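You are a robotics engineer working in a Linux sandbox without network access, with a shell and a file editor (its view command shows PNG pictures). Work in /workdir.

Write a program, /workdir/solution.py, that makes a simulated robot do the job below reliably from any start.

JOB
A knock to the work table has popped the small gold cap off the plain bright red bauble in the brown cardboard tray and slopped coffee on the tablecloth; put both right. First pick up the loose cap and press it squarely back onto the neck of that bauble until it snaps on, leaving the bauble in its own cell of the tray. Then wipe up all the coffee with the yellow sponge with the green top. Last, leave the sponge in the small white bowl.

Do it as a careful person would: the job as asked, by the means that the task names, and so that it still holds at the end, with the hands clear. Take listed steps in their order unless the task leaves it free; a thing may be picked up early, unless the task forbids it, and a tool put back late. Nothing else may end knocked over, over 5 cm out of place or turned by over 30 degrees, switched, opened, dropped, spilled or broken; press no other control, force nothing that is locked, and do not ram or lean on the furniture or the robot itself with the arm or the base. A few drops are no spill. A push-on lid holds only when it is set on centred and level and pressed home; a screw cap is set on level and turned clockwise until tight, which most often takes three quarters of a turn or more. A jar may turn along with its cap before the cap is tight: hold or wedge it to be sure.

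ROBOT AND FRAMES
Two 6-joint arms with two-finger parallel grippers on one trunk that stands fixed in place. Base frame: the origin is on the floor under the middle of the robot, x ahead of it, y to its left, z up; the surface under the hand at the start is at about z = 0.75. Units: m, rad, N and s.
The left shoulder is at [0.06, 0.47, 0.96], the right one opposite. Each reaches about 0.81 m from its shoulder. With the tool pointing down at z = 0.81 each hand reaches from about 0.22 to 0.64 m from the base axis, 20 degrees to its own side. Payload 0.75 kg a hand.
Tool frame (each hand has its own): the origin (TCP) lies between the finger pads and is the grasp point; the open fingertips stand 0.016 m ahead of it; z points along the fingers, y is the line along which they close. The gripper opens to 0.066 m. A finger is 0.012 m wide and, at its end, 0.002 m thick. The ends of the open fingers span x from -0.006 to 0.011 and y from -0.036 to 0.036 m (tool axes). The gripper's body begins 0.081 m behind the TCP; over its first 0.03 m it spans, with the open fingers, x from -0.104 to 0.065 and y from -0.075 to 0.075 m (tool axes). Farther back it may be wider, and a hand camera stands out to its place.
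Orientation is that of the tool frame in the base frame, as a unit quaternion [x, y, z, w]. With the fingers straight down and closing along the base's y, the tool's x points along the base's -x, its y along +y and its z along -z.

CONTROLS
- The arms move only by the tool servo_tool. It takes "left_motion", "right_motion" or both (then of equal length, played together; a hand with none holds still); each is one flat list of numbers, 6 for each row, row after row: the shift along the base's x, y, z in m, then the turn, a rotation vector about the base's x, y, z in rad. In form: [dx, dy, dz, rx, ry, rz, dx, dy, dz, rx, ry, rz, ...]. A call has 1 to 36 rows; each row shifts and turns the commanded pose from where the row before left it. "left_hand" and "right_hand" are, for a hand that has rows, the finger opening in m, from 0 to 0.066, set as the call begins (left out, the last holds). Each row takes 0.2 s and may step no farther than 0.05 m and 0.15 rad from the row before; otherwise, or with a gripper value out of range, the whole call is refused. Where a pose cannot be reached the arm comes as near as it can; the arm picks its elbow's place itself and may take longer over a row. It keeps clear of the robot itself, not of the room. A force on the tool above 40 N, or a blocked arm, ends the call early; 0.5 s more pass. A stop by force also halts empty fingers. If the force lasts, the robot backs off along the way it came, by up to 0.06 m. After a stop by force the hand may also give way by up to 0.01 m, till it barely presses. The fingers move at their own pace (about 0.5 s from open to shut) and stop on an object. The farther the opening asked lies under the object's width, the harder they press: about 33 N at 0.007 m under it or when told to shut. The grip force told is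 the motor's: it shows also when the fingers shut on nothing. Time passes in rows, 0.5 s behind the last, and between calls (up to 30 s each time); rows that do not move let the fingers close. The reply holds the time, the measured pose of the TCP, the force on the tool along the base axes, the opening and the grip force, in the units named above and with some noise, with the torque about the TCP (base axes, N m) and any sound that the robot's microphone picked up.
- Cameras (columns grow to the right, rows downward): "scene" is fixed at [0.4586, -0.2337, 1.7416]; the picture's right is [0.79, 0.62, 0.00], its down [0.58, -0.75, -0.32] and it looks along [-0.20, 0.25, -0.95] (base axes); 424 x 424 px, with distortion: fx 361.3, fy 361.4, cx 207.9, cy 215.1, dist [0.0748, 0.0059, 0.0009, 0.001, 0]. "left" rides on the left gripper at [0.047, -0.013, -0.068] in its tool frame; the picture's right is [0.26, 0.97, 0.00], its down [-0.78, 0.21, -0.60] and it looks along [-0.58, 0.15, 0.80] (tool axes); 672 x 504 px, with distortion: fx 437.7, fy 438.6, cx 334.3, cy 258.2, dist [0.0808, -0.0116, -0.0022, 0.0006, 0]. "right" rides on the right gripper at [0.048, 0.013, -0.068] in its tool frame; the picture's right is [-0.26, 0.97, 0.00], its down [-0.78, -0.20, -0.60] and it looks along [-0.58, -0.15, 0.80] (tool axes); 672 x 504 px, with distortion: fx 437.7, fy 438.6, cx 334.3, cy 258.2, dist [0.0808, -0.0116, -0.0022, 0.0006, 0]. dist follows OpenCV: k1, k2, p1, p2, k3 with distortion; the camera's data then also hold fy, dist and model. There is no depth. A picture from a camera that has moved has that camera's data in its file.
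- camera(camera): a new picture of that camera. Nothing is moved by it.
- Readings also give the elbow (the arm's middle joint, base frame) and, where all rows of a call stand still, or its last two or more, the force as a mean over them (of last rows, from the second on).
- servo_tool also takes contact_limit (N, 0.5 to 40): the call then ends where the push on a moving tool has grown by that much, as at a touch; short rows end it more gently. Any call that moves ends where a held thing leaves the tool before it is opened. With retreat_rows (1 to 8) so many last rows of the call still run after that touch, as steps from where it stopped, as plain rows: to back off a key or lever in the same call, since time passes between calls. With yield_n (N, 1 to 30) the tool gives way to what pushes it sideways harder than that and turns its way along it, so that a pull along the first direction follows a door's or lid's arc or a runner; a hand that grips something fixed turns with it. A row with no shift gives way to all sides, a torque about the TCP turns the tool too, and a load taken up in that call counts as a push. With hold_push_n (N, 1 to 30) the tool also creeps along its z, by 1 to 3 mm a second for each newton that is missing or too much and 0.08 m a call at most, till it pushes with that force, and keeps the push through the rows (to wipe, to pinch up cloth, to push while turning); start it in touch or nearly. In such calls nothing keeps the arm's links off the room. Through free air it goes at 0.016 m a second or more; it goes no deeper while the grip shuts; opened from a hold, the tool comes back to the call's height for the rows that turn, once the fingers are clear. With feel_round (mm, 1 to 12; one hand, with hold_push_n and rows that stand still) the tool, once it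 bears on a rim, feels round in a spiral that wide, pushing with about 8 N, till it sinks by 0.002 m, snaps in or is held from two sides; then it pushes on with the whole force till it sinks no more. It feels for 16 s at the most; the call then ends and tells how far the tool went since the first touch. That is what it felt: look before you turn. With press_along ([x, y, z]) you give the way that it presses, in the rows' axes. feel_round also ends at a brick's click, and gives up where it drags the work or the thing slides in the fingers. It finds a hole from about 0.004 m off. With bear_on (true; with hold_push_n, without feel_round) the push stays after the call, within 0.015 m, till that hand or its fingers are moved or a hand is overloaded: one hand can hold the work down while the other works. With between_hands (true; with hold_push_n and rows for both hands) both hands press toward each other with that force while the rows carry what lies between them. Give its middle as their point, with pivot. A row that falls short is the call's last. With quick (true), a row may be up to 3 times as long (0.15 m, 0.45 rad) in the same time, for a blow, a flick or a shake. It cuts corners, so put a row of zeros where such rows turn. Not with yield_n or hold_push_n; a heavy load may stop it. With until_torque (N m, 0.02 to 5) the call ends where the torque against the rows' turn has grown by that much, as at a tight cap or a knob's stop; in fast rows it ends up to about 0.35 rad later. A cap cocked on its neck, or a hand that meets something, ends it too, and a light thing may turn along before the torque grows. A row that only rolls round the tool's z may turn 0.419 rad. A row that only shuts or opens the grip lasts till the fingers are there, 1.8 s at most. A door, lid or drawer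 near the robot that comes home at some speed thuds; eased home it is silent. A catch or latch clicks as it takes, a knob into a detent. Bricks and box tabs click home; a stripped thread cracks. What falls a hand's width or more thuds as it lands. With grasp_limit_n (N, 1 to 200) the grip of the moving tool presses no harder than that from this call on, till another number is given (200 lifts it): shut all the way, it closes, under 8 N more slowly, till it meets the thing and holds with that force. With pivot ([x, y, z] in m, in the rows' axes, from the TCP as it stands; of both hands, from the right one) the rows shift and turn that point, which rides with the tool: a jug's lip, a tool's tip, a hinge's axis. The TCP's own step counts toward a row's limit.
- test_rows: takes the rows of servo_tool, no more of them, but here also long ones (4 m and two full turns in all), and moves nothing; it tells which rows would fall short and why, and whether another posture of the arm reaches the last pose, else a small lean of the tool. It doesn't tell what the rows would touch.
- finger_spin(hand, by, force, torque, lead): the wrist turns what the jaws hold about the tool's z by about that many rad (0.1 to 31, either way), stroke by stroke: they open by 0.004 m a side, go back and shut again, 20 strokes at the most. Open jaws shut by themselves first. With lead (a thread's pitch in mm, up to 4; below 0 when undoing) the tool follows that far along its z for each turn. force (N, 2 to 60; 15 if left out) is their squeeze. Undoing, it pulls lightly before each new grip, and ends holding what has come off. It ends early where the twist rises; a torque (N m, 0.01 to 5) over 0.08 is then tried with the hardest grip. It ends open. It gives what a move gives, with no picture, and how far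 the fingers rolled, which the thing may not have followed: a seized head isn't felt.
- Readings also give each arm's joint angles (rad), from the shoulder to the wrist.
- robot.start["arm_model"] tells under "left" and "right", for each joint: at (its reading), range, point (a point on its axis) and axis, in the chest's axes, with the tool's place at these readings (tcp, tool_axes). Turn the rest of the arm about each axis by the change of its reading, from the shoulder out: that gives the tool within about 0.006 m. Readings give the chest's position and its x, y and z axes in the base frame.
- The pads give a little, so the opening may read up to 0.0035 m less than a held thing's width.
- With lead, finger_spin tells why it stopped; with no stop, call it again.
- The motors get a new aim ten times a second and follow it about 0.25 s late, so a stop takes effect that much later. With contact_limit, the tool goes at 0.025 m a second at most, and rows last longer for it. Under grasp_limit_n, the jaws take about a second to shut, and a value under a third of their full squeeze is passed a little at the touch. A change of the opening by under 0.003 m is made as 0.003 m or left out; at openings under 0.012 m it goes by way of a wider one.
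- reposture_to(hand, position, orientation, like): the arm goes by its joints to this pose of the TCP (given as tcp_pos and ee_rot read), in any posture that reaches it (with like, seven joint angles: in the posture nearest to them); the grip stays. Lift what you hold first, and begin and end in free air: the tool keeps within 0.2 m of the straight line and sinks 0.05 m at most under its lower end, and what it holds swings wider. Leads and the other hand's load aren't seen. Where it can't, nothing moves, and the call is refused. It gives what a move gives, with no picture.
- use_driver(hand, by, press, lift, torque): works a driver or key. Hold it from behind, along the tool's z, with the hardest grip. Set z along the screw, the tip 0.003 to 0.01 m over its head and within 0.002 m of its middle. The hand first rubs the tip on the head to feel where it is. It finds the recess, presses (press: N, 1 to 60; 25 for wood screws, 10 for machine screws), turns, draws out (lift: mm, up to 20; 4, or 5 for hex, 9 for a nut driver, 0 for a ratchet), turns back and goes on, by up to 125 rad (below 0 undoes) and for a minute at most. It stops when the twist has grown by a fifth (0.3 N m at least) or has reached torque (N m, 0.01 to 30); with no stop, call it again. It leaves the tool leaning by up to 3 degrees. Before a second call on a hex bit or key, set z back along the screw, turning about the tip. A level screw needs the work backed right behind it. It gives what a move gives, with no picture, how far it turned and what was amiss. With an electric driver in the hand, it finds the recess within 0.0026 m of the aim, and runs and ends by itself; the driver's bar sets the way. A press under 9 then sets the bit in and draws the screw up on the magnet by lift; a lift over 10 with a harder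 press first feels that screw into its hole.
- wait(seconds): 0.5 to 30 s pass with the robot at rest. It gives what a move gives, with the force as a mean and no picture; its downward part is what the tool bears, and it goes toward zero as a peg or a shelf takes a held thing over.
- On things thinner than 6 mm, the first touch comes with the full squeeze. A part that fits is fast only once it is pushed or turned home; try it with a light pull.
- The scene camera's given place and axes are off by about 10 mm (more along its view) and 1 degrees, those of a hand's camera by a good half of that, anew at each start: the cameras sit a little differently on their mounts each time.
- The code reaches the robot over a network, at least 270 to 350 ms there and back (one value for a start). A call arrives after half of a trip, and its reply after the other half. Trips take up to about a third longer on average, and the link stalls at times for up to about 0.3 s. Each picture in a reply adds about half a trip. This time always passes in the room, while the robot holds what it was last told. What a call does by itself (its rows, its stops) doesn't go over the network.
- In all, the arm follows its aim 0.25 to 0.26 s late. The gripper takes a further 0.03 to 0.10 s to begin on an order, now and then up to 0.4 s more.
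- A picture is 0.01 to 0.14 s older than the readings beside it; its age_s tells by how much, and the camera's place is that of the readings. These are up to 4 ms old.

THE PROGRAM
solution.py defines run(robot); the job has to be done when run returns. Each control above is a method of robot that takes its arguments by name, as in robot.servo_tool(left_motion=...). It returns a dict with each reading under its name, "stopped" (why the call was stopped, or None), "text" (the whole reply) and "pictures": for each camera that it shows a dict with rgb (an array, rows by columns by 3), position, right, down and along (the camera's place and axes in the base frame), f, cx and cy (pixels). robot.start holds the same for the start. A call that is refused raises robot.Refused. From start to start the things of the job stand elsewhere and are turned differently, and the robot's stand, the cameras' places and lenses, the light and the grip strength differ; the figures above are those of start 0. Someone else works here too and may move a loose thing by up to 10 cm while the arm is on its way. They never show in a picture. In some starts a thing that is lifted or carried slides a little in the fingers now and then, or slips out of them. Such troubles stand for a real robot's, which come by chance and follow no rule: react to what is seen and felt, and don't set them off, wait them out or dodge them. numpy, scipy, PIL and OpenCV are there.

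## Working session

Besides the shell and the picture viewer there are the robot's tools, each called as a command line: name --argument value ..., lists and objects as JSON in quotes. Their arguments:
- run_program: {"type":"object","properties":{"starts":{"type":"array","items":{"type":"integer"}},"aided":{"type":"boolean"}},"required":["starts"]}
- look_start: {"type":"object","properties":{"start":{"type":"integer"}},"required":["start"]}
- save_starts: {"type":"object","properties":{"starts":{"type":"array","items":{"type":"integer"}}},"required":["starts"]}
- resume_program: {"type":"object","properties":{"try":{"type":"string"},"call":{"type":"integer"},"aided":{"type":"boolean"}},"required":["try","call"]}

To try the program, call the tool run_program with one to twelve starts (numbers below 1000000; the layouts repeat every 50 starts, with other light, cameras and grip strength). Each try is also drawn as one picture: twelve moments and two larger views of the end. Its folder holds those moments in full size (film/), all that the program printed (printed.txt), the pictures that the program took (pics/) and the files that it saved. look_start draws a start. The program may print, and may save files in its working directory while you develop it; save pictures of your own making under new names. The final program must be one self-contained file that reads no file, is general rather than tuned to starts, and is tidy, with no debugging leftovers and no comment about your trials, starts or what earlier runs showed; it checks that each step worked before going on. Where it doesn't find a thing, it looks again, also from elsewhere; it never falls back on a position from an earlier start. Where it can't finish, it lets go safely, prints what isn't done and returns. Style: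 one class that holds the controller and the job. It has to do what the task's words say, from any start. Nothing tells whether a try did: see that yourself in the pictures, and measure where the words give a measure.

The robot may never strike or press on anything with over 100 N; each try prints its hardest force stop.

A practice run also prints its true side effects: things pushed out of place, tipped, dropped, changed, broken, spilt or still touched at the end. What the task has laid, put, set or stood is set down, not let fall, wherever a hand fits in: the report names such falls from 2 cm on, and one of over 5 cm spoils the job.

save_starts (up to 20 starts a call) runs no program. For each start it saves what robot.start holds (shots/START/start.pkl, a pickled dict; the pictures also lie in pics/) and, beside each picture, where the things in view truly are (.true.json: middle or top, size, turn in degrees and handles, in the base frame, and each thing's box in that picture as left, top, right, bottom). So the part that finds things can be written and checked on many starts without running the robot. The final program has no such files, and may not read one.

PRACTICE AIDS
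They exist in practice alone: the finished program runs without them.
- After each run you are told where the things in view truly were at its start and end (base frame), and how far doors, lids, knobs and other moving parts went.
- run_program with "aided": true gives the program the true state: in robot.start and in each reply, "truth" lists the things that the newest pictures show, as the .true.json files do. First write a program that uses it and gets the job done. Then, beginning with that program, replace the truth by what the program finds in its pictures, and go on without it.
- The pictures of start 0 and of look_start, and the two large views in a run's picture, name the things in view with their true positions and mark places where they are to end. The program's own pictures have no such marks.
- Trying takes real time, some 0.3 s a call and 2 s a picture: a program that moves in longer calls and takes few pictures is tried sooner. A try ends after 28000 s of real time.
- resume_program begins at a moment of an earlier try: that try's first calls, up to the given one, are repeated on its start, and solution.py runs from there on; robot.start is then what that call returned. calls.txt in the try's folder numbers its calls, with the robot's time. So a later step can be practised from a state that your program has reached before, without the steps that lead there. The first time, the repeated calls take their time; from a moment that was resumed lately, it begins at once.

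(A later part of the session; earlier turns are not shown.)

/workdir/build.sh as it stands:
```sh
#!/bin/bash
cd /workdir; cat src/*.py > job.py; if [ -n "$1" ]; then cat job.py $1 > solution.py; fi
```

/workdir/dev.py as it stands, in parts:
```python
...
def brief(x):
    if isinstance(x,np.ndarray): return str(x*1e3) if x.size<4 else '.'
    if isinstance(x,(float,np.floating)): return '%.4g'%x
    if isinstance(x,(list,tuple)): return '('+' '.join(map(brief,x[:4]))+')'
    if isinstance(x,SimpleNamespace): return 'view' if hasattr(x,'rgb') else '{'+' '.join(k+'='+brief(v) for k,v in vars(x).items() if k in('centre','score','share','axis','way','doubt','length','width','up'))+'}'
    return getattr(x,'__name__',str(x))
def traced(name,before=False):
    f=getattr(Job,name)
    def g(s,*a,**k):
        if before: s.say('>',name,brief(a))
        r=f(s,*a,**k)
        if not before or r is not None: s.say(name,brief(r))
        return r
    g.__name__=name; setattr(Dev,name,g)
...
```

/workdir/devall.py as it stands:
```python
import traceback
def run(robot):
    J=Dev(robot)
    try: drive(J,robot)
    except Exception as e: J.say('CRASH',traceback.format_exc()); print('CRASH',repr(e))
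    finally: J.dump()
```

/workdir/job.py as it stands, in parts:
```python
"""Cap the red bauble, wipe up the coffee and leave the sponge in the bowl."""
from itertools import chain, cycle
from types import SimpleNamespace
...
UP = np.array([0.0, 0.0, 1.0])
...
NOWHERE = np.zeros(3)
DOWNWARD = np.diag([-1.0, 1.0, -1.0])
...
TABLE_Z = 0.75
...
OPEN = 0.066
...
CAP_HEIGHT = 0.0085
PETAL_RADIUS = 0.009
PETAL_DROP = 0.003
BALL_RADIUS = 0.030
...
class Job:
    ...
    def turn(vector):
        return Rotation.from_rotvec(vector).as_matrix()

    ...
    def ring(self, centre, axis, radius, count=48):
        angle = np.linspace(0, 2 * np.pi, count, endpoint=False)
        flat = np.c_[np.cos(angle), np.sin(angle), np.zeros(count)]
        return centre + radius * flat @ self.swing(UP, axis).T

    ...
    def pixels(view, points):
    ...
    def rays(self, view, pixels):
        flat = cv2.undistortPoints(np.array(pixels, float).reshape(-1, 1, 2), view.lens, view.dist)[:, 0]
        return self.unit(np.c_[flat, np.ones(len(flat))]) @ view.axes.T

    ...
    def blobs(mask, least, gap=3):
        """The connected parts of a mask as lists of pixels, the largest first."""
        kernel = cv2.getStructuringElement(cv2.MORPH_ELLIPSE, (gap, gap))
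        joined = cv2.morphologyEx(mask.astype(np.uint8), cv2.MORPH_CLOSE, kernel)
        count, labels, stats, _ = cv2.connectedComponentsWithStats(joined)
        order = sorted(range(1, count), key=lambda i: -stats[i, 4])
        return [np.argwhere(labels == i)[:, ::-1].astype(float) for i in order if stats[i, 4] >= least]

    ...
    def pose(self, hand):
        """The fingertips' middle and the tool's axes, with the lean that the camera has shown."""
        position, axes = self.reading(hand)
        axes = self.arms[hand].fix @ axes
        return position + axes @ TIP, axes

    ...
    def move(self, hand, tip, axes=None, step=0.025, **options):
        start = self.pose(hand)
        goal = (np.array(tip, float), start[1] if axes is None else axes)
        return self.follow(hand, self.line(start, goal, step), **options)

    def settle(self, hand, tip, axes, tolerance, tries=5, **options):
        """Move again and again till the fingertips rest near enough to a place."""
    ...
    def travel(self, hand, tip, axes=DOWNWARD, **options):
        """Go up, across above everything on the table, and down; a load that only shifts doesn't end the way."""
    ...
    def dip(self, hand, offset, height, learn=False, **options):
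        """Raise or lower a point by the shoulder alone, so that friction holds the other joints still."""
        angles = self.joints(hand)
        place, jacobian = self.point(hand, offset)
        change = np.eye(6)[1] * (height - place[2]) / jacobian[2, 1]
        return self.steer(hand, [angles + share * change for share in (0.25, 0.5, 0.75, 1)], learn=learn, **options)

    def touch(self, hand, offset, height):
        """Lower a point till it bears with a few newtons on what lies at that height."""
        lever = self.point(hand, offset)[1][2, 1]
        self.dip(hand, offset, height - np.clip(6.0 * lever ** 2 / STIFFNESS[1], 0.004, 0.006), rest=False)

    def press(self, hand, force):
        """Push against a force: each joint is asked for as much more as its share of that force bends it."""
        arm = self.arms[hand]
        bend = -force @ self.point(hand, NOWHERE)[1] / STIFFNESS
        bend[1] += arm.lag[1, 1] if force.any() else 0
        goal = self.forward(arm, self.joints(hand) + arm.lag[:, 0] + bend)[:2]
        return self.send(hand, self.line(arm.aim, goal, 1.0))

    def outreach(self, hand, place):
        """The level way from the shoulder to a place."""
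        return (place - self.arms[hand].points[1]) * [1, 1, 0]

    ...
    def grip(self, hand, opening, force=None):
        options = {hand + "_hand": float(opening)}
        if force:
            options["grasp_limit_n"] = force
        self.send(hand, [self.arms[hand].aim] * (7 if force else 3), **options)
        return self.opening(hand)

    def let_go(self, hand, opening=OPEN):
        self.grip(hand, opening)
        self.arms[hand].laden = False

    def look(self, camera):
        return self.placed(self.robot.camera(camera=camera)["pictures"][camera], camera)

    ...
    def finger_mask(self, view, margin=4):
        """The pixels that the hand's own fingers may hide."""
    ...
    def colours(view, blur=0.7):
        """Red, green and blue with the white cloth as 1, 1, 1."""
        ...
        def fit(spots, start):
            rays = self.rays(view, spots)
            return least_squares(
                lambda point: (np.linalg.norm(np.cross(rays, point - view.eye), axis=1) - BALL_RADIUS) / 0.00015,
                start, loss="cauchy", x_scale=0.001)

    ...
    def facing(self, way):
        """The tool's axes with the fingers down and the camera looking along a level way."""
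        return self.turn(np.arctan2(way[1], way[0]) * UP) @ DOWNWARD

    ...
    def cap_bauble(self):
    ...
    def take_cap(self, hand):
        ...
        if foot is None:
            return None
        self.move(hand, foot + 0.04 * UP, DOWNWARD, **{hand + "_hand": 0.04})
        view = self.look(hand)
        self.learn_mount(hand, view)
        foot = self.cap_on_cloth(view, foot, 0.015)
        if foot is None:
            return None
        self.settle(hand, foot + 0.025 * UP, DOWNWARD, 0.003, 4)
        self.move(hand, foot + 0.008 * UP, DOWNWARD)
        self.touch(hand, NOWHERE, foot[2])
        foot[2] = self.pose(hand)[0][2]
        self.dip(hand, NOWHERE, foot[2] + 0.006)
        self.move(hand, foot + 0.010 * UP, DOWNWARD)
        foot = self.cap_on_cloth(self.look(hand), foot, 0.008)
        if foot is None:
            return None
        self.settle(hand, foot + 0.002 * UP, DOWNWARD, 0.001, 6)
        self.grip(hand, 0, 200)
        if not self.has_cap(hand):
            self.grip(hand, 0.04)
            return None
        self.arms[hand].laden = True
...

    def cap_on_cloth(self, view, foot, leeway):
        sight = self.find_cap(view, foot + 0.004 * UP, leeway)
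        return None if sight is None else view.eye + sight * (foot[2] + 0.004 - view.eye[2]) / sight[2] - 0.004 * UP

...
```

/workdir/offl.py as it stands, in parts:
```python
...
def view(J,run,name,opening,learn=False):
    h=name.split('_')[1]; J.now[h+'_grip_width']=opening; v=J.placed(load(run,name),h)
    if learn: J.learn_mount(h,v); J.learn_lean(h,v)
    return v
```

```bash
cd /workdir; cat src/32_held.py src/20_calib.py; cat lg.sh seq.py callof.py
```

```text
    def cap_mask(self, view, held):
        """The pixels that the cap in the fingers may hide."""
        foot = view.tcp + view.tool @ (TIP + held)
        points = np.vstack([self.ring(foot + rise * UP, UP, PETAL_RADIUS + 0.001) for rise in (-PETAL_DROP, 0.012)])
        mask = np.zeros(view.rgb.shape[:2], np.uint8)
        cv2.fillConvexPoly(mask, cv2.convexHull(np.round(self.pixels(view, points)).astype(np.int32)), 1)
        return mask > 0

    def find_held(self, view, held, way):
        """The middle of the cap's foot in the tool frame, from its near edge against the red bauble.

        One picture can't tell a shift along the line of sight, so the cap is sought along one way.
        """
        red, green, _ = self.colours(view, 0.6)
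        redness = np.clip((red - green) / (red + green + 0.04), 0.15, 0.5)
        free = 1.0 - self.finger_mask(view, 2)
        angle = np.linspace(-1.0, 1.0, 60)
        spokes = np.c_[np.cos(angle), np.sin(angle), np.zeros(len(angle))]

        def arc(shift, radius=PETAL_RADIUS):
            points = TIP + held + PETAL_DROP * UP + np.multiply.outer(shift, way)[..., None, :] + radius * spokes
            return self.pixels(view, view.tcp + points @ view.tool.T)

        shifts = np.arange(-0.008, 0.008, 0.0002)
        inner, outer = arc(shifts, PETAL_RADIUS - 0.0008), arc(shifts, PETAL_RADIUS + 0.0008)
        rise = (self.sample(redness, outer) - self.sample(redness, inner)) * self.sample(free, outer)
        shift = shifts[rise.sum(1).argmax()]
        for _ in range(2):
            normals = self.unit(arc(shift, PETAL_RADIUS + 0.0005) - arc(shift))
            spots, steep = self.seek_edges(redness, arc(shift), normals, 4.5)
            keep = (steep > 0.05) & (self.sample(free, spots + 3 * normals) == 1)
            if keep.sum() < 20:
                return None
            shift = least_squares(lambda x: np.sum((arc(x[0]) - spots) * normals, axis=1)[keep], [shift],
                                  loss="soft_l1", f_scale=2.0, x_scale=0.001).x[0]
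        return held + shift * np.asarray(way)

    def sits_as_before(self, view, first):
        """Whether the cap's top is where it was in an earlier picture, with the same gleam: neither slid nor cocked."""
        column, row = np.round(self.pixels(first, first.tcp + first.tool @ (TIP - 0.008 * UP))).astype(int)
        crops = [gaussian_filter(np.float32(picture.rgb[row - half:row + half, column - half:column + half, 1]), 1.5)
                 for picture, half in ((view, 28), (first, 20))]
        _, likeness, _, shift = cv2.minMaxLoc(cv2.matchTemplate(*crops, cv2.TM_CCOEFF_NORMED))
        return likeness > 0.68 and np.abs(np.subtract(shift, 8)).max() <= 3

    # --------------------------------------------------------- calibration

    def finger_edges(self, opening, count=16):
        """Points on the fingers' outlines in the tool frame, and the way that each edge runs."""
        points, ways = [], []
        for side in (-1, 1):
            for (start, end), sense in zip(FINGER_EDGES, (-1, 1, 1)):
                edge = (np.linspace(start, end, count) + [0, opening / 2, 0]) * [1, side, 1]
                points.append(edge)
                ways.append(np.tile(self.unit(edge[-1] - edge[0]) * sense * side, (count, 1)))
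        return np.vstack(points), np.vstack(ways)

    def fit_mount(self, views, axes, eye):
        """The place of a hand camera in its tool frame, from the dark fingers in its pictures."""
        greys = [gaussian_filter(view.rgb.mean(2), 0.7) for view in views]
        edges = [self.finger_edges(view.opening) for view in views]

        def camera(error):
            return SimpleNamespace(lens=views[0].lens, dist=views[0].dist,
                                   axes=self.turn(error[:3]) @ axes, eye=eye + error[3:])

        def outline(error, points, ways):
            spots = self.pixels(camera(error), points)
            along = self.unit(self.pixels(camera(error), points + 1e-4 * ways) - spots)
            return spots, along[:, ::-1] * [-1, 1]

        error = np.zeros(6)
        for step, span, gap in ((0.0015, 13, 5.0), (0.0005, 4, 2.5)):
            shifts = error[3:] + step * (np.indices((2 * span + 1,) * 3).reshape(3, -1).T - span)
            score = -np.sum((shifts / 0.006) ** 2, axis=1) * 0.002
            for grey, (points, ways) in zip(greys, edges):
                shade = gaussian_filter(np.log(np.clip(grey, 45, 110)), gap / 2)
                normals = outline(error, points[::3], ways[::3])[1]
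                spots = self.pixels(camera(np.zeros(6)), points[::3] - shifts[:, None])
                rise = self.sample(shade, spots + gap * normals) - self.sample(shade, spots - gap * normals)
                score += rise.mean(1) / len(views)
            error[3:] = shifts[score.argmax()]
        for reach in (5, 3, 2):
            found = []
            for grey, (points, ways) in zip(greys, edges):
                spots, normals = outline(error, points, ways)
                spots, steep = self.seek_edges(grey, spots, normals, reach)
                keep = steep > 8
                found.append((points[keep], spots[keep], normals[keep]))
            points, spots, normals = (np.vstack(part) for part in zip(*found))

            def misfit(guess):
                off = np.sum((self.pixels(camera(guess), points) - spots) * normals, axis=1)
                return np.r_[off, guess[:3] * 40, guess[3:] * 20]

            error = least_squares(misfit, error, loss="soft_l1", f_scale=0.3, x_scale=0.005).x
        share = np.sum(np.abs(misfit(error)[:-6]) < 0.7) / sum(len(edge[0]) for edge in edges)
        return camera(error).axes, camera(error).eye, share

    def learn_mount(self, hand, view):
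        """Refine the camera's place on its hand with one more picture of the empty fingers."""
        arm = self.arms[hand]
        if len(arm.mount_views) < 3 and not arm.laden:
            arm.mount_views.append(view)
            axes, eye, share = self.fit_mount(arm.mount_views, *arm.given_mount)
            if share > 0.3:
                arm.mount = (axes, eye)
            else:
                arm.mount_views.pop()
            self.relocate(view, hand)

    def learn_lean(self, hand, view):
        """Correct the tool's read orientation by the upright and level edges in a picture."""
        vertical = self.find_vertical(view)
        if vertical and vertical.doubt < 0.015:
            self.arms[hand].fix = self.swing(vertical.up, UP) @ self.arms[hand].fix
            self.relocate(view, hand)

    def finger_mask(self, view, margin=4):
        """The pixels that the hand's own fingers may hide."""
        mask = np.zeros(view.rgb.shape[:2], np.uint8)
        corners = []
        for (start, end) in (FINGER_EDGES[0], FINGER_EDGES[2]):
            start, end = np.array(start), np.array(end)
            corners += [start + (end - start) * (z - start[2]) / (end[2] - start[2]) for z in (TIP[2], -0.045)]
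        corners += [corners[0] * [1, 0, 1], corners[1] * [1, 0.2, 1], corners[3] + [0, 0.03, 0]]
        corners = np.array(corners)
        corners = np.linspace(corners[:, None], corners[None], 12).reshape(-1, 3)
        for side in (-1, 1):
            points = (corners + [0, view.opening / 2, 0]) * [1, side, 1]
            spots = self.pixels(view, view.tcp + points @ view.tool.T)
            cv2.fillConvexPoly(mask, cv2.convexHull(np.round(spots).astype(np.int32)), 1)
        return cv2.dilate(mask, np.ones((2 * margin + 1,) * 2, np.uint8)) > 0

    def find_vertical(self, view):
        """The true upward direction in the view's frame, from the edges of box-shaped things."""
        grey = cv2.undistort(cv2.cvtColor(view.rgb, cv2.COLOR_RGB2GRAY), view.lens, view.dist)
        clear = cv2.undistort(np.uint8(~self.finger_mask(view)), view.lens, view.dist)
        clear = cv2.erode(clear, np.ones((9, 9), np.uint8), borderValue=0) * 1.0
        grey = (255 * np.sqrt(cv2.GaussianBlur(grey, (0, 0), 0.6) / 255.0)).astype(np.uint8)
        lines = cv2.createLineSegmentDetector().detect(grey)[0]
        if lines is None:
            return None
        ends = lines.reshape(-1, 2, 2).astype(float)
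        length = np.linalg.norm(ends[:, 1] - ends[:, 0], axis=1)
        keep = (length > 22) & (self.sample(clear, ends.mean(1)) == 1)
        ends, length = ends[keep], length[keep]
        if len(ends) < 8:
            return None
        rays = np.concatenate([(ends - view.lens[:2, 2]) / np.diag(view.lens)[:2], np.ones((len(ends), 2, 1))], 2)
        normals = self.unit(np.cross(rays[:, 0], rays[:, 1])) @ view.axes.T
        middles = self.unit(rays.mean(1)) @ view.axes.T
        noise = np.hypot(0.003, 0.3 / length)

        def misfits(frames):
            lever = np.sqrt(np.maximum(1 - (middles @ frames) ** 2, 0.02))
            return np.min(np.abs(normals @ frames) / lever, axis=-1)

        tilts = np.radians(np.indices((17, 17)).reshape(2, -1).T - 8.0)
        tilts = self.turn(np.c_[tilts, np.zeros(len(tilts))])
        best = []
        for yaw in np.radians(np.arange(90.0)):
            frames = tilts @ self.turn(UP * yaw)
            score = np.exp(-0.5 * (misfits(frames) / np.hypot(noise, 0.008)) ** 2) @ length
            best.append((score.max(), frames[score.argmax()]))
        frame = max(best, key=lambda item: item[0])[1]
        fit = least_squares(lambda turn: misfits(self.turn(turn) @ frame) / noise, np.zeros(3),
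                            loss="arctan", f_scale=1.5, x_scale=0.01)
        frame = self.turn(fit.x) @ frame
        agree = misfits(frame) < 2 * noise
        family = np.argmin(np.abs(normals @ frame), axis=1)
        slopes = (np.cross(frame.T[family], normals) / noise[:, None])[agree]
        doubt = np.sqrt(np.trace(np.linalg.inv(slopes.T @ slopes + np.eye(3))[:2, :2]))
        return SimpleNamespace(up=frame[:, 2], doubt=doubt)

#!/bin/bash
# lg.sh runprefix [pattern]
pat=${2:-'TOUCH|sits_as_before False|press \(|heard|cap_on_neck|put_cap|press_from|!!|find_neck None|find_held None'}
for d in runs/$1*; do echo "== $d"; grep -v '   \.' $d/log.txt | grep -E "$pat" | sed "s/('sponge'[^)]*)//; s/  */ /g" | cut -c1-150; done
import glob,re,sys
for d in sorted(glob.glob('runs/'+sys.argv[1]+'*')):
    o=[]
    for l in open(d+'/log.txt'):
        m=re.search(r'TOUCH (\w+) off \[([^\]]*)\]',l)
        if m: o.append(('*' if m.group(1)=='True' else '')+'%.1f'%float(m.group(2).split()[2]))
        elif m:=re.search(r' dents \[([^\]]*)\]',l):
            v=[float(x) for x in m.group(1).split()]; o.append('d' if max(v)<.7 else 'D%.1f'%max(v))
        elif m:=re.search(r'> (set_down|set_upright|press_from_above|wipe|nudge|put_sponge|take_cap|carry_to_bowl|right_cap)',l): o.append(m.group(1))
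        elif 'heard' in l and '!!' in l: o.append('('+l.split('heard:')[1].split()[0]+')')
    print(d[5:].replace('_start',':'),' '.join(o))
import sys,glob,os
d=sys.argv[1]; calls=[l.split() for l in open(d+'/calls.txt') if 'camera' in l]
pics=sorted(os.path.basename(p)[:-4] for p in glob.glob(d+'/pics/*.png') if not os.path.basename(p).startswith('000'))
print(' '.join(f'{p}={c[0]}' for p,c in zip(pics,calls) if int(sys.argv[2])<=int(p[:3])<=int(sys.argv[3])))
```

```bash
cd /workdir; cat src/*.py > job.py; python t_pose2.py 0.11; cat runs/078_start300/printed.txt | head -20
```

```text
300 118 cost [3.  2.1 0.8] best 2.06 az -158.0 pos [6.  1.9 2. ] size -1.1
300 118 cost [5.4 4.4 1.3] best 2.06 az -158.0 pos [5.4 2.2 2. ] size -1.0
300 118 cost [5.9 4.8 1.5] best 2.06 az -158.0 pos [5.8 2.1 2. ] size -0.4
300 118 cost [5.2 4.6 1.5] best 2.06 az -158.0 pos [4.6 2.2 2. ] size -0.4
300 118 cost [5.7 5.3 1.8] best 2.06 az -158.0 pos [5.6 1.3 2. ] size -1.1
300 118 cost [4.7 3.4 1.7] best 2.06 az -165.0 pos [3.5 1.2 2. ] size 1.6
300 118 cost [5.4 4.1 1.7] best 2.06 az -158.0 pos [6.1 0.6 2. ] size 0.9
301 51 cost [0.8 0.6 1.4] best 0.9 az -150.0 pos [ 3.7 -0.1 -4. ] size 0.7
301 51 cost [1.3 0.8 1.6] best 0.9 az -158.0 pos [ 3.6 -0.2 -4. ] size 2.1
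301 51 cost [1.5 0.6 1.6] best 0.9 az -150.0 pos [ 3.8 -0.5 -4. ] size 2.3
301 51 cost [1.7 1.1 1.2] best 0.9 az -143.0 pos [ 3.5 -1.5 -4. ] size 3.3
301 51 cost [4.7 1.6 2.1] best 0.9 az -150.0 pos [ 4.7 -0.4 -4. ] size 0.7
301 51 cost [5.5 1.5 2.2] best 0.9 az -150.0 pos [ 3.1 -2.  -4. ] size 3.2
301 51 cost [6.3 1.4 3.5] best 0.9 az -150.0 pos [ 5.3 -0.3 -4. ] size 0.9
303 0 cost [0.3 1.  1.2] best 0.0 az 0.0 pos [-0.9 -0.1 -1. ] size 0.3
303 0 cost [0.6 1.1 1.3] best 0.0 az 0.0 pos [-1.8  0.1 -1. ] size 0.9
303 0 cost [0.6 1.2 1.2] best 0.0 az 0.0 pos [-2.   0.3 -1. ] size 0.9
303 0 cost [1.  1.8 1.4] best 0.0 az 53.0 pos [-0.5 -0.2 -1. ] size 0.8
303 0 cost [0.5 1.1 1.3] best 0.0 az 142.0 pos [-2.1  1.7 -1. ] size 1.0
303 0 cost [0.7 1.6 1.3] best 0.0 az 82.0 pos [ 1.  -0.1 -1. ] size 1.1
303 0 cost [0.6 1.4 1.4] best 0.0 az 142.0 pos [-1.3  3.3 -1. ] size 1.4
28 upright cost max 0.96 ratio max 0.82 [0.9 0.9 0.9 0.9 1. ]
lie 2.06 [-0.9 -0.4  0. ] 118 [0.385, 0.458, 0.756]
12 0.25 w 15.2 115 | z3.0 F0 w15.2 T100 | z3.0 F0 w15.2 T99 | z3.2 F4 w15.2 T70 | z2.3 F5 w15.2 T35 | z1.9 F6 w15.2 T32 [ -2.  30. 109.   9.  53.  13.]
lie 0.0 [1. 0. 0.] 0 [0.418, 0.464, 0.759]
```

```bash
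cd /workdir; cp -r src src_v5a; python - <<'E'
p='src/30_close.py'; s=open(p).read()
s=s.rstrip('\n')+'''

    def find_lie(self, view, middle):
        """How far the cap on the cloth has tipped and which way, from the outline of its rim, shoulder and loop."""
        red, green, blue = self.colours(view)
        gold = ((red + green) / 2 - blue > 0.11 * red + 0.02) & ~self.finger_mask(view)
        spot = self.pixels(view, middle)
        blob = min(self.blobs(gold, 120, 5), key=lambda blob: np.linalg.norm(blob.mean(0) - spot), default=None)
        if blob is None:
            return None
        sides = self.ring(NOWHERE, UP, 1.0, 32)[:, :2]
        outline, fits = (blob @ sides.T).max(0), []
        for tilt, way in product(CAP_TILTS, self.ring(NOWHERE, UP, 1.0)):
            hinge = np.cross(UP, way)
            axis = self.turn(tilt * hinge) @ UP
            points = np.vstack([self.ring(-0.006 * axis, axis, PETAL_RADIUS), self.ring(0.003 * axis, axis, 0.0073),
                                self.ring(0.0095 * axis, np.cross(axis, hinge), 0.005)])
            misfit = outline - (self.pixels(view, middle + points) @ sides.T).max(0)
            shift = 2 * misfit @ sides / len(sides)
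            sight = self.rays(view, spot + shift)[0]
            fits.append(SimpleNamespace(cost=np.std(misfit - sides @ shift) * (1.0 if tilt else 0.7), tilt=tilt,
                                        way=way, centre=view.eye + sight * (middle[2] - view.eye[2]) / sight[2]))
        return min(fits, key=lambda fit: fit.cost)

'''
open(p,'w').write(s)
p='src/00_head.py'; s=open(p).read()
s=s.replace("from itertools import chain, cycle","from itertools import chain, cycle, product")
s=s.replace("PETAL_RADIUS = 0.009\n","CAP_TILTS = (0.0, 0.9, 2.06)\nPETAL_RADIUS = 0.009\n")
open(p,'w').write(s)
p='src/40_cap.py'; s=open(p).read()
old=s[s.index("        self.settle(hand, foot + 0.025 * UP, DOWNWARD, 0.003, 4)"):s.index("        foot = self.cap_on_cloth(self.look(hand), foot, 0.008)")]
s=s.replace(old,'''        lie = self.find_lie(view, foot + 0.008 * UP)
        if lie and lie.tilt:
            self.cap = self.right_cap(hand, lie)
            return None
        foot = self.feel_cloth(hand, foot, DOWNWARD)
''')
s=s.replace('''    def cap_on_cloth(self, view, foot, leeway):''','''    def feel_cloth(self, hand, place, axes):
        """Touch the cloth with the fingers astride a place, and lift them; gives the place at the height felt."""
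        self.settle(hand, place + 0.025 * UP, axes, 0.003, 4)
        self.move(hand, place + 0.008 * UP, axes)
        self.touch(hand, NOWHERE, place[2])
        place = np.r_[place[:2], self.pose(hand)[0][2]]
        self.dip(hand, NOWHERE, place[2] + 0.006)
        self.move(hand, place + 0.010 * UP, axes)
        return place

    def right_cap(self, hand, lie):
        """Pinch a tipped cap lightly, so that it can swivel, and roll it onto its foot; gives its new place."""
        way, hinge = lie.way, np.cross(UP, lie.way)
        axes = self.facing(way * np.sign(way @ self.outreach(hand, lie.centre)))
        place = self.feel_cloth(hand, np.r_[lie.centre[:2], TABLE_Z], axes)
        lie = self.find_lie(self.look(hand), place + 0.008 * UP) or lie
        pivot = np.r_[lie.centre[:2], place[2] + 0.009] - 0.001 * way

        def rocked(lean, drag, sink):
            leaning = self.turn(lean * hinge) @ axes
            return pivot - drag * way - sink * UP + 0.003 * leaning[:, 2], leaning

        self.settle(hand, *rocked(0.25, 0, 0), 0.001, 4)
        self.grip(hand, 0, 12)
        for stage in ((0.25, 0.005, 0.003), (0.25, 0.008, 0.003), (0, 0.012, 0.003), (-0.25, 0.016, 0.003),
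                      (-0.25, 0.016, 0.006)):
            self.move(hand, *rocked(*stage), 0.004, learn=False)
        self.press(hand, NOWHERE)
        self.let_go(hand, 0.04)
        self.move(hand, self.pose(hand)[0] + 0.04 * UP, axes)
        return place - 0.016 * way

    def cap_on_cloth(self, view, foot, leeway):''')
open(p,'w').write(s)
E
cat > devtip2.py <<'E'
traced('find_lie')
_b=brief
def drive(J,robot):
    J.ball=np.array([.4,.3,.784]); J.grip('left',OPEN); J.travel('left',np.r_[J.pose('left')[0][:2],.9]); J.cap_bauble(); print('snapped',J.snapped)
E
sed -i "s/'length','width','up'/'length','width','up','tilt','cost'/" devbase.py devall.py; cat devbase.py devall.py devtip2.py > dev.py; ./build.sh dev.py; python -c "import solution"; awk 'length>120' job.py; grep -n "ball" src/40_cap.py | head -5; tail -5 runs/070_start300/log.txt; tail -3 runs/070_start301/log.txt;  grep -c . runs/064_start320/calls.txt
```

```text
25:        self.come_over_ball(None)
31:            self.travel(hand, self.way_round(self.pose(hand)[0], self.ball))
105:    def see_ball(self, held=None):
109:        ball = self.find_ball(view, self.ball, 0, view.hidden) or self.find_ball(view, self.ball, 0.015, view.hidden)
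110:        if ball is None:
t89   look 10 left [('plain ba', [0.424, 0.328, 0.786], 0, -90.0), ('sponge', [0.34, -0.234, 0.766], None, None), ('bauble c', [0.385, 0.458, 0.756], 118, -49.0)]
t96    . l [385.9 458.7 776. ] F [ 0.4  0.3 -1.6] w 39.6 g 0 q [  3  17 125  -3  38  85]  
t96   look 11 left [('plain ba', [0.424, 0.328, 0.786], 0, -90.0), ('sponge', [0.34, -0.234, 0.766], None, None), ('bauble c', [0.385, 0.458, 0.756], 118, -49.0)]
t106    . l [383.  457.  772.9] F [-2.1 -1.  -4.4] w 39.6 g 0 q [  2  18 124   3  41 -81]  
t106   look 12 left [('plain ba', [0.424, 0.328, 0.786], 0, -90.0), ('sponge', [0.34, -0.234, 0.766], None, None), ('bauble c', [0.385, 0.458, 0.756], 118, -49.0)]
t92   look 11 left [('plain ba', [0.324, 0.278, 0.786], 0, -90.0), ('sponge', [0.263, -0.196, 0.766], None, None), ('bauble c', [0.279, 0.377, 0.762], 51, -61.0)]
t102    . l [279.1 376.8 774.7] F [ 1.8 -1.9  1.3] w 39.8 g 0 q [ 23   6 145   2  29 -60]  
t102   look 12 left [('plain ba', [0.324, 0.278, 0.786], 0, -90.0), ('sponge', [0.263, -0.196, 0.766], None, None), ('bauble c', [0.279, 0.377, 0.762], 51, -61.0)]
68
```

```bash
cd /workdir; cat > devtip2.py <<'E'
traced('find_lie')
def drive(J,robot):
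    J.grip('left',OPEN); J.move('left',J.pose('left')[0]+.05*UP); J.cap_bauble(); print('snapped',J.snapped)
E
cat devbase.py devall.py devtip2.py > dev.py; ./build.sh dev.py; python -c "import solution"
```

```text
(no output)
```

resume_program --try "070_start300" --call 43 --aided true

```text
start 300: the program ran to its end; ended at 297 s after 93 calls; force stops 0; side effects: sponge was laid on the spill, not wiped over it; picture: runs/079_start300/film.png
truly, at the start (base frame, m): plain bauble middle [0.424, 0.328, 0.786], turned -90.0 degrees; sponge middle [0.34, -0.234, 0.766]; weighing bowl middle [0.496, -0.226, 0.774], turned 166.0 degrees; bauble cap middle [0.424, 0.256, 0.823], turned -90.0 degrees; bauble cap middle [0.424, 0.184, 0.823], turned -90.0 degrees; bauble cap middle [0.496, 0.256, 0.823], turned -90.0 degrees; bauble cap middle [0.496, 0.328, 0.823], turned -90.0 degrees; bauble cap middle [0.496, 0.184, 0.823], turned -90.0 degrees; plain bauble middle [0.424, 0.256, 0.786], turned -90.0 degrees; plain bauble middle [0.424, 0.184, 0.786], turned -90.0 degrees; bauble cap middle [0.424, 0.112, 0.823], turned -90.0 degrees; plain bauble middle [0.496, 0.256, 0.786], turned -90.0 degrees; plain bauble middle [0.496, 0.328, 0.786], turned -90.0 degrees; plain bauble middle [0.496, 0.184, 0.786], turned -90.0 degrees; bauble tray middle [0.46, 0.22, 0.764], turned -90.0 degrees; plain bauble middle [0.424, 0.112, 0.786], turned -90.0 degrees
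truly, at the end (base frame, m): plain bauble middle [0.424, 0.328, 0.786], turned -90.0 degrees; sponge middle [0.34, -0.234, 0.766]; weighing bowl middle [0.496, -0.226, 0.774], turned 166.0 degrees; bauble cap middle [0.423, 0.328, 0.823], turned -90.0 degrees; bauble cap middle [0.424, 0.256, 0.823], turned -90.0 degrees; bauble cap middle [0.496, 0.328, 0.823], turned -90.0 degrees; plain bauble middle [0.424, 0.256, 0.786], turned -90.0 degrees; bauble cap middle [0.496, 0.256, 0.823], turned -90.0 degrees; plain bauble middle [0.496, 0.328, 0.786], turned -90.0 degrees; plain bauble middle [0.496, 0.256, 0.786], turned -90.0 degrees; bauble cap middle [0.424, 0.184, 0.823], turned -90.0 degrees; bauble tray middle [0.46, 0.22, 0.764], turned -90.0 degrees; plain bauble middle [0.424, 0.184, 0.786], turned -90.0 degrees; bauble cap middle [0.496, 0.184, 0.823], turned -90.0 degrees; plain bauble middle [0.496, 0.184, 0.786], turned -90.0 degrees; bauble cap middle [0.424, 0.112, 0.823], turned -90.0 degrees
truly, parts that move: cash box key turns from 0 (shut) to 90 (open) degrees: 0 at the start, 0 to 0 on the way, 0 at the end; heat press switch slides from 0 (shut) to 14 (open) mm: 0 at the start, 0 to 0 on the way, 0 at the end
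snapped True
```

resume_program --try "070_start301" --call 41 --aided true

```text
start 301: the program ran to its end; ended at 2701 s after 1309 calls; force stops 3, the hardest at 52 N; side effects: sponge was laid on the spill, not wiped over it; picture: runs/080_start301/film.png
truly, at the start (base frame, m): plain bauble middle [0.324, 0.278, 0.786], turned -90.0 degrees; sponge middle [0.263, -0.196, 0.766]; weighing bowl middle [0.414, -0.275, 0.774], turned -98.0 degrees; bauble cap middle [0.324, 0.134, 0.823], turned -90.0 degrees; bauble cap middle [0.324, 0.206, 0.823], turned -90.0 degrees; bauble cap middle [0.396, 0.134, 0.823], turned -90.0 degrees; bauble cap middle [0.396, 0.206, 0.823], turned -90.0 degrees; bauble cap middle [0.324, 0.062, 0.823], turned -90.0 degrees; plain bauble middle [0.324, 0.134, 0.786], turned -90.0 degrees; plain bauble middle [0.324, 0.206, 0.786], turned -90.0 degrees; bauble cap middle [0.396, 0.278, 0.823], turned -90.0 degrees; plain bauble middle [0.396, 0.134, 0.786], turned -90.0 degrees; plain bauble middle [0.396, 0.206, 0.786], turned -90.0 degrees; plain bauble middle [0.324, 0.062, 0.786], turned -90.0 degrees; bauble tray middle [0.36, 0.17, 0.764], turned -90.0 degrees; plain bauble middle [0.396, 0.278, 0.786], turned -90.0 degrees
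truly, at the end (base frame, m): plain bauble middle [0.324, 0.277, 0.786], turned -107.0 degrees; sponge middle [0.263, -0.196, 0.766]; weighing bowl middle [0.414, -0.275, 0.774], turned -98.0 degrees; bauble cap middle [0.318, 0.278, 0.824], turned -53.0 degrees; bauble cap middle [0.387, 0.275, 0.823], turned -89.0 degrees; bauble cap middle [0.317, 0.202, 0.823], turned -89.0 degrees; bauble cap middle [0.389, 0.204, 0.823], turned -89.0 degrees; plain bauble middle [0.318, 0.201, 0.786], turned -89.0 degrees; plain bauble middle [0.389, 0.274, 0.786], turned -89.0 degrees; plain bauble middle [0.39, 0.202, 0.786], turned -89.0 degrees; bauble cap middle [0.319, 0.13, 0.823], turned -89.0 degrees; bauble tray middle [0.356, 0.164, 0.764], turned -89.0 degrees; bauble cap middle [0.391, 0.132, 0.823], turned -89.0 degrees; plain bauble middle [0.32, 0.129, 0.786], turned -89.0 degrees; plain bauble middle [0.392, 0.13, 0.786], turned -89.0 degrees; bauble cap middle [0.321, 0.058, 0.823], turned -89.0 degrees
truly, parts that move: kitchen scale tare button slides from 0 (shut) to 2 (open) mm: -0 at the start, -0 to -0 on the way, -0 at the end; engraver switch slides from 0 (shut) to 14 (open) mm: 0 at the start, 0 to 0 on the way, 0 at the end; start key slides from 0 (shut) to 2 (open) mm: -0 at the start, -0 to -0 on the way, -0 at the end; cash box lid turns from 0 (shut) to 105 (open) degrees: -0 at the start, -0 to -0 on the way, -0 at the end; turntable switch slides from 0 (shut) to 14 (open) mm: 0 at the start, 0 to 0 on the way, 0 at the end; heat press switch slides from 0 (shut) to 14 (open) mm: 0 at the start, 0 to 0 on the way, 0 at the end
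CRASH RuntimeError('the cap did not snap on')
```

resume_program --try "064_start320" --call 68 --aided true

```text
start 320: the program ran to its end; ended at 773 s after 321 calls; force stops 4, the hardest at 53 N; side effects: plain bauble/cap tipped; stock tray broken; sponge was laid on the spill, not wiped over it; picture: runs/081_start320/film.png
truly, at the start (base frame, m): plain bauble middle [0.324, 0.278, 0.786], turned -90.0 degrees; sponge middle [0.277, -0.347, 0.766]; weighing bowl middle [0.41, -0.25, 0.774], turned -90.0 degrees; bauble cap middle [0.324, 0.134, 0.823], turned -90.0 degrees; bauble cap middle [0.324, 0.206, 0.823], turned -90.0 degrees; bauble cap middle [0.396, 0.134, 0.823], turned -90.0 degrees; bauble cap middle [0.324, 0.062, 0.823], turned -90.0 degrees; bauble cap middle [0.396, 0.206, 0.823], turned -90.0 degrees; plain bauble middle [0.324, 0.134, 0.786], turned -90.0 degrees; plain bauble middle [0.324, 0.206, 0.786], turned -90.0 degrees; bauble cap middle [0.396, 0.278, 0.823], turned -90.0 degrees; plain bauble middle [0.396, 0.134, 0.786], turned -90.0 degrees; plain bauble middle [0.324, 0.062, 0.786], turned -90.0 degrees; plain bauble middle [0.396, 0.206, 0.786], turned -90.0 degrees; bauble tray middle [0.36, 0.17, 0.764], turned -90.0 degrees; plain bauble middle [0.396, 0.278, 0.786], turned -90.0 degrees
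truly, at the end (base frame, m): plain bauble middle [0.351, 0.274, 0.786], turned -105.0 degrees; sponge middle [0.277, -0.347, 0.766]; weighing bowl middle [0.41, -0.25, 0.774], turned -90.0 degrees; bauble cap middle [0.328, 0.058, 0.823], turned -94.0 degrees; plain bauble middle [0.329, 0.057, 0.786], turned -94.0 degrees; bauble cap middle [0.328, 0.131, 0.823], turned -94.0 degrees; bauble cap middle [0.399, 0.131, 0.822], turned -94.0 degrees; plain bauble middle [0.332, 0.129, 0.786], turned -94.0 degrees; plain bauble middle [0.404, 0.127, 0.786], turned -94.0 degrees; bauble cap middle [0.338, 0.203, 0.823], turned -93.0 degrees; bauble cap middle [0.398, 0.204, 0.822], turned -94.0 degrees; turntable switch middle [0.483, 0.093, 0.767], slid to 0.0 (shut 0.0, open 0.014); bauble tray middle [0.374, 0.161, 0.763], turned -94.0 degrees; plain bauble middle [0.339, 0.201, 0.786], turned -93.0 degrees; plain bauble middle [0.406, 0.199, 0.786], turned -94.0 degrees; kitchen scale tare button middle [0.489, -0.155, 0.769], slid to -0.0 (shut 0.0, open 0.002)
truly, parts that move: kitchen scale tare button slides from 0 (shut) to 2 (open) mm: -0 at the start, -0 to -0 on the way, -0 at the end; engraver switch slides from 0 (shut) to 14 (open) mm: 0 at the start, 0 to 0 on the way, 0 at the end; start key slides from 0 (shut) to 2 (open) mm: -0 at the start, -0 to -0 on the way, -0 at the end; cash box lid turns from 0 (shut) to 105 (open) degrees: -0 at the start, -0 to -0 on the way, -0 at the end; turntable switch slides from 0 (shut) to 14 (open) mm: 0 at the start, 0 to 0 on the way, 0 at the end; turntable plate turns from 0 (shut) to 360 (open) degrees: 0 at the start, -0.7 to 0 on the way, -0.6 at the end; heat press switch slides from 0 (shut) to 14 (open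) mm: 0 at the start, 0 to 0 on the way, 0 at the end
CRASH RuntimeError('the cap was not found')
```

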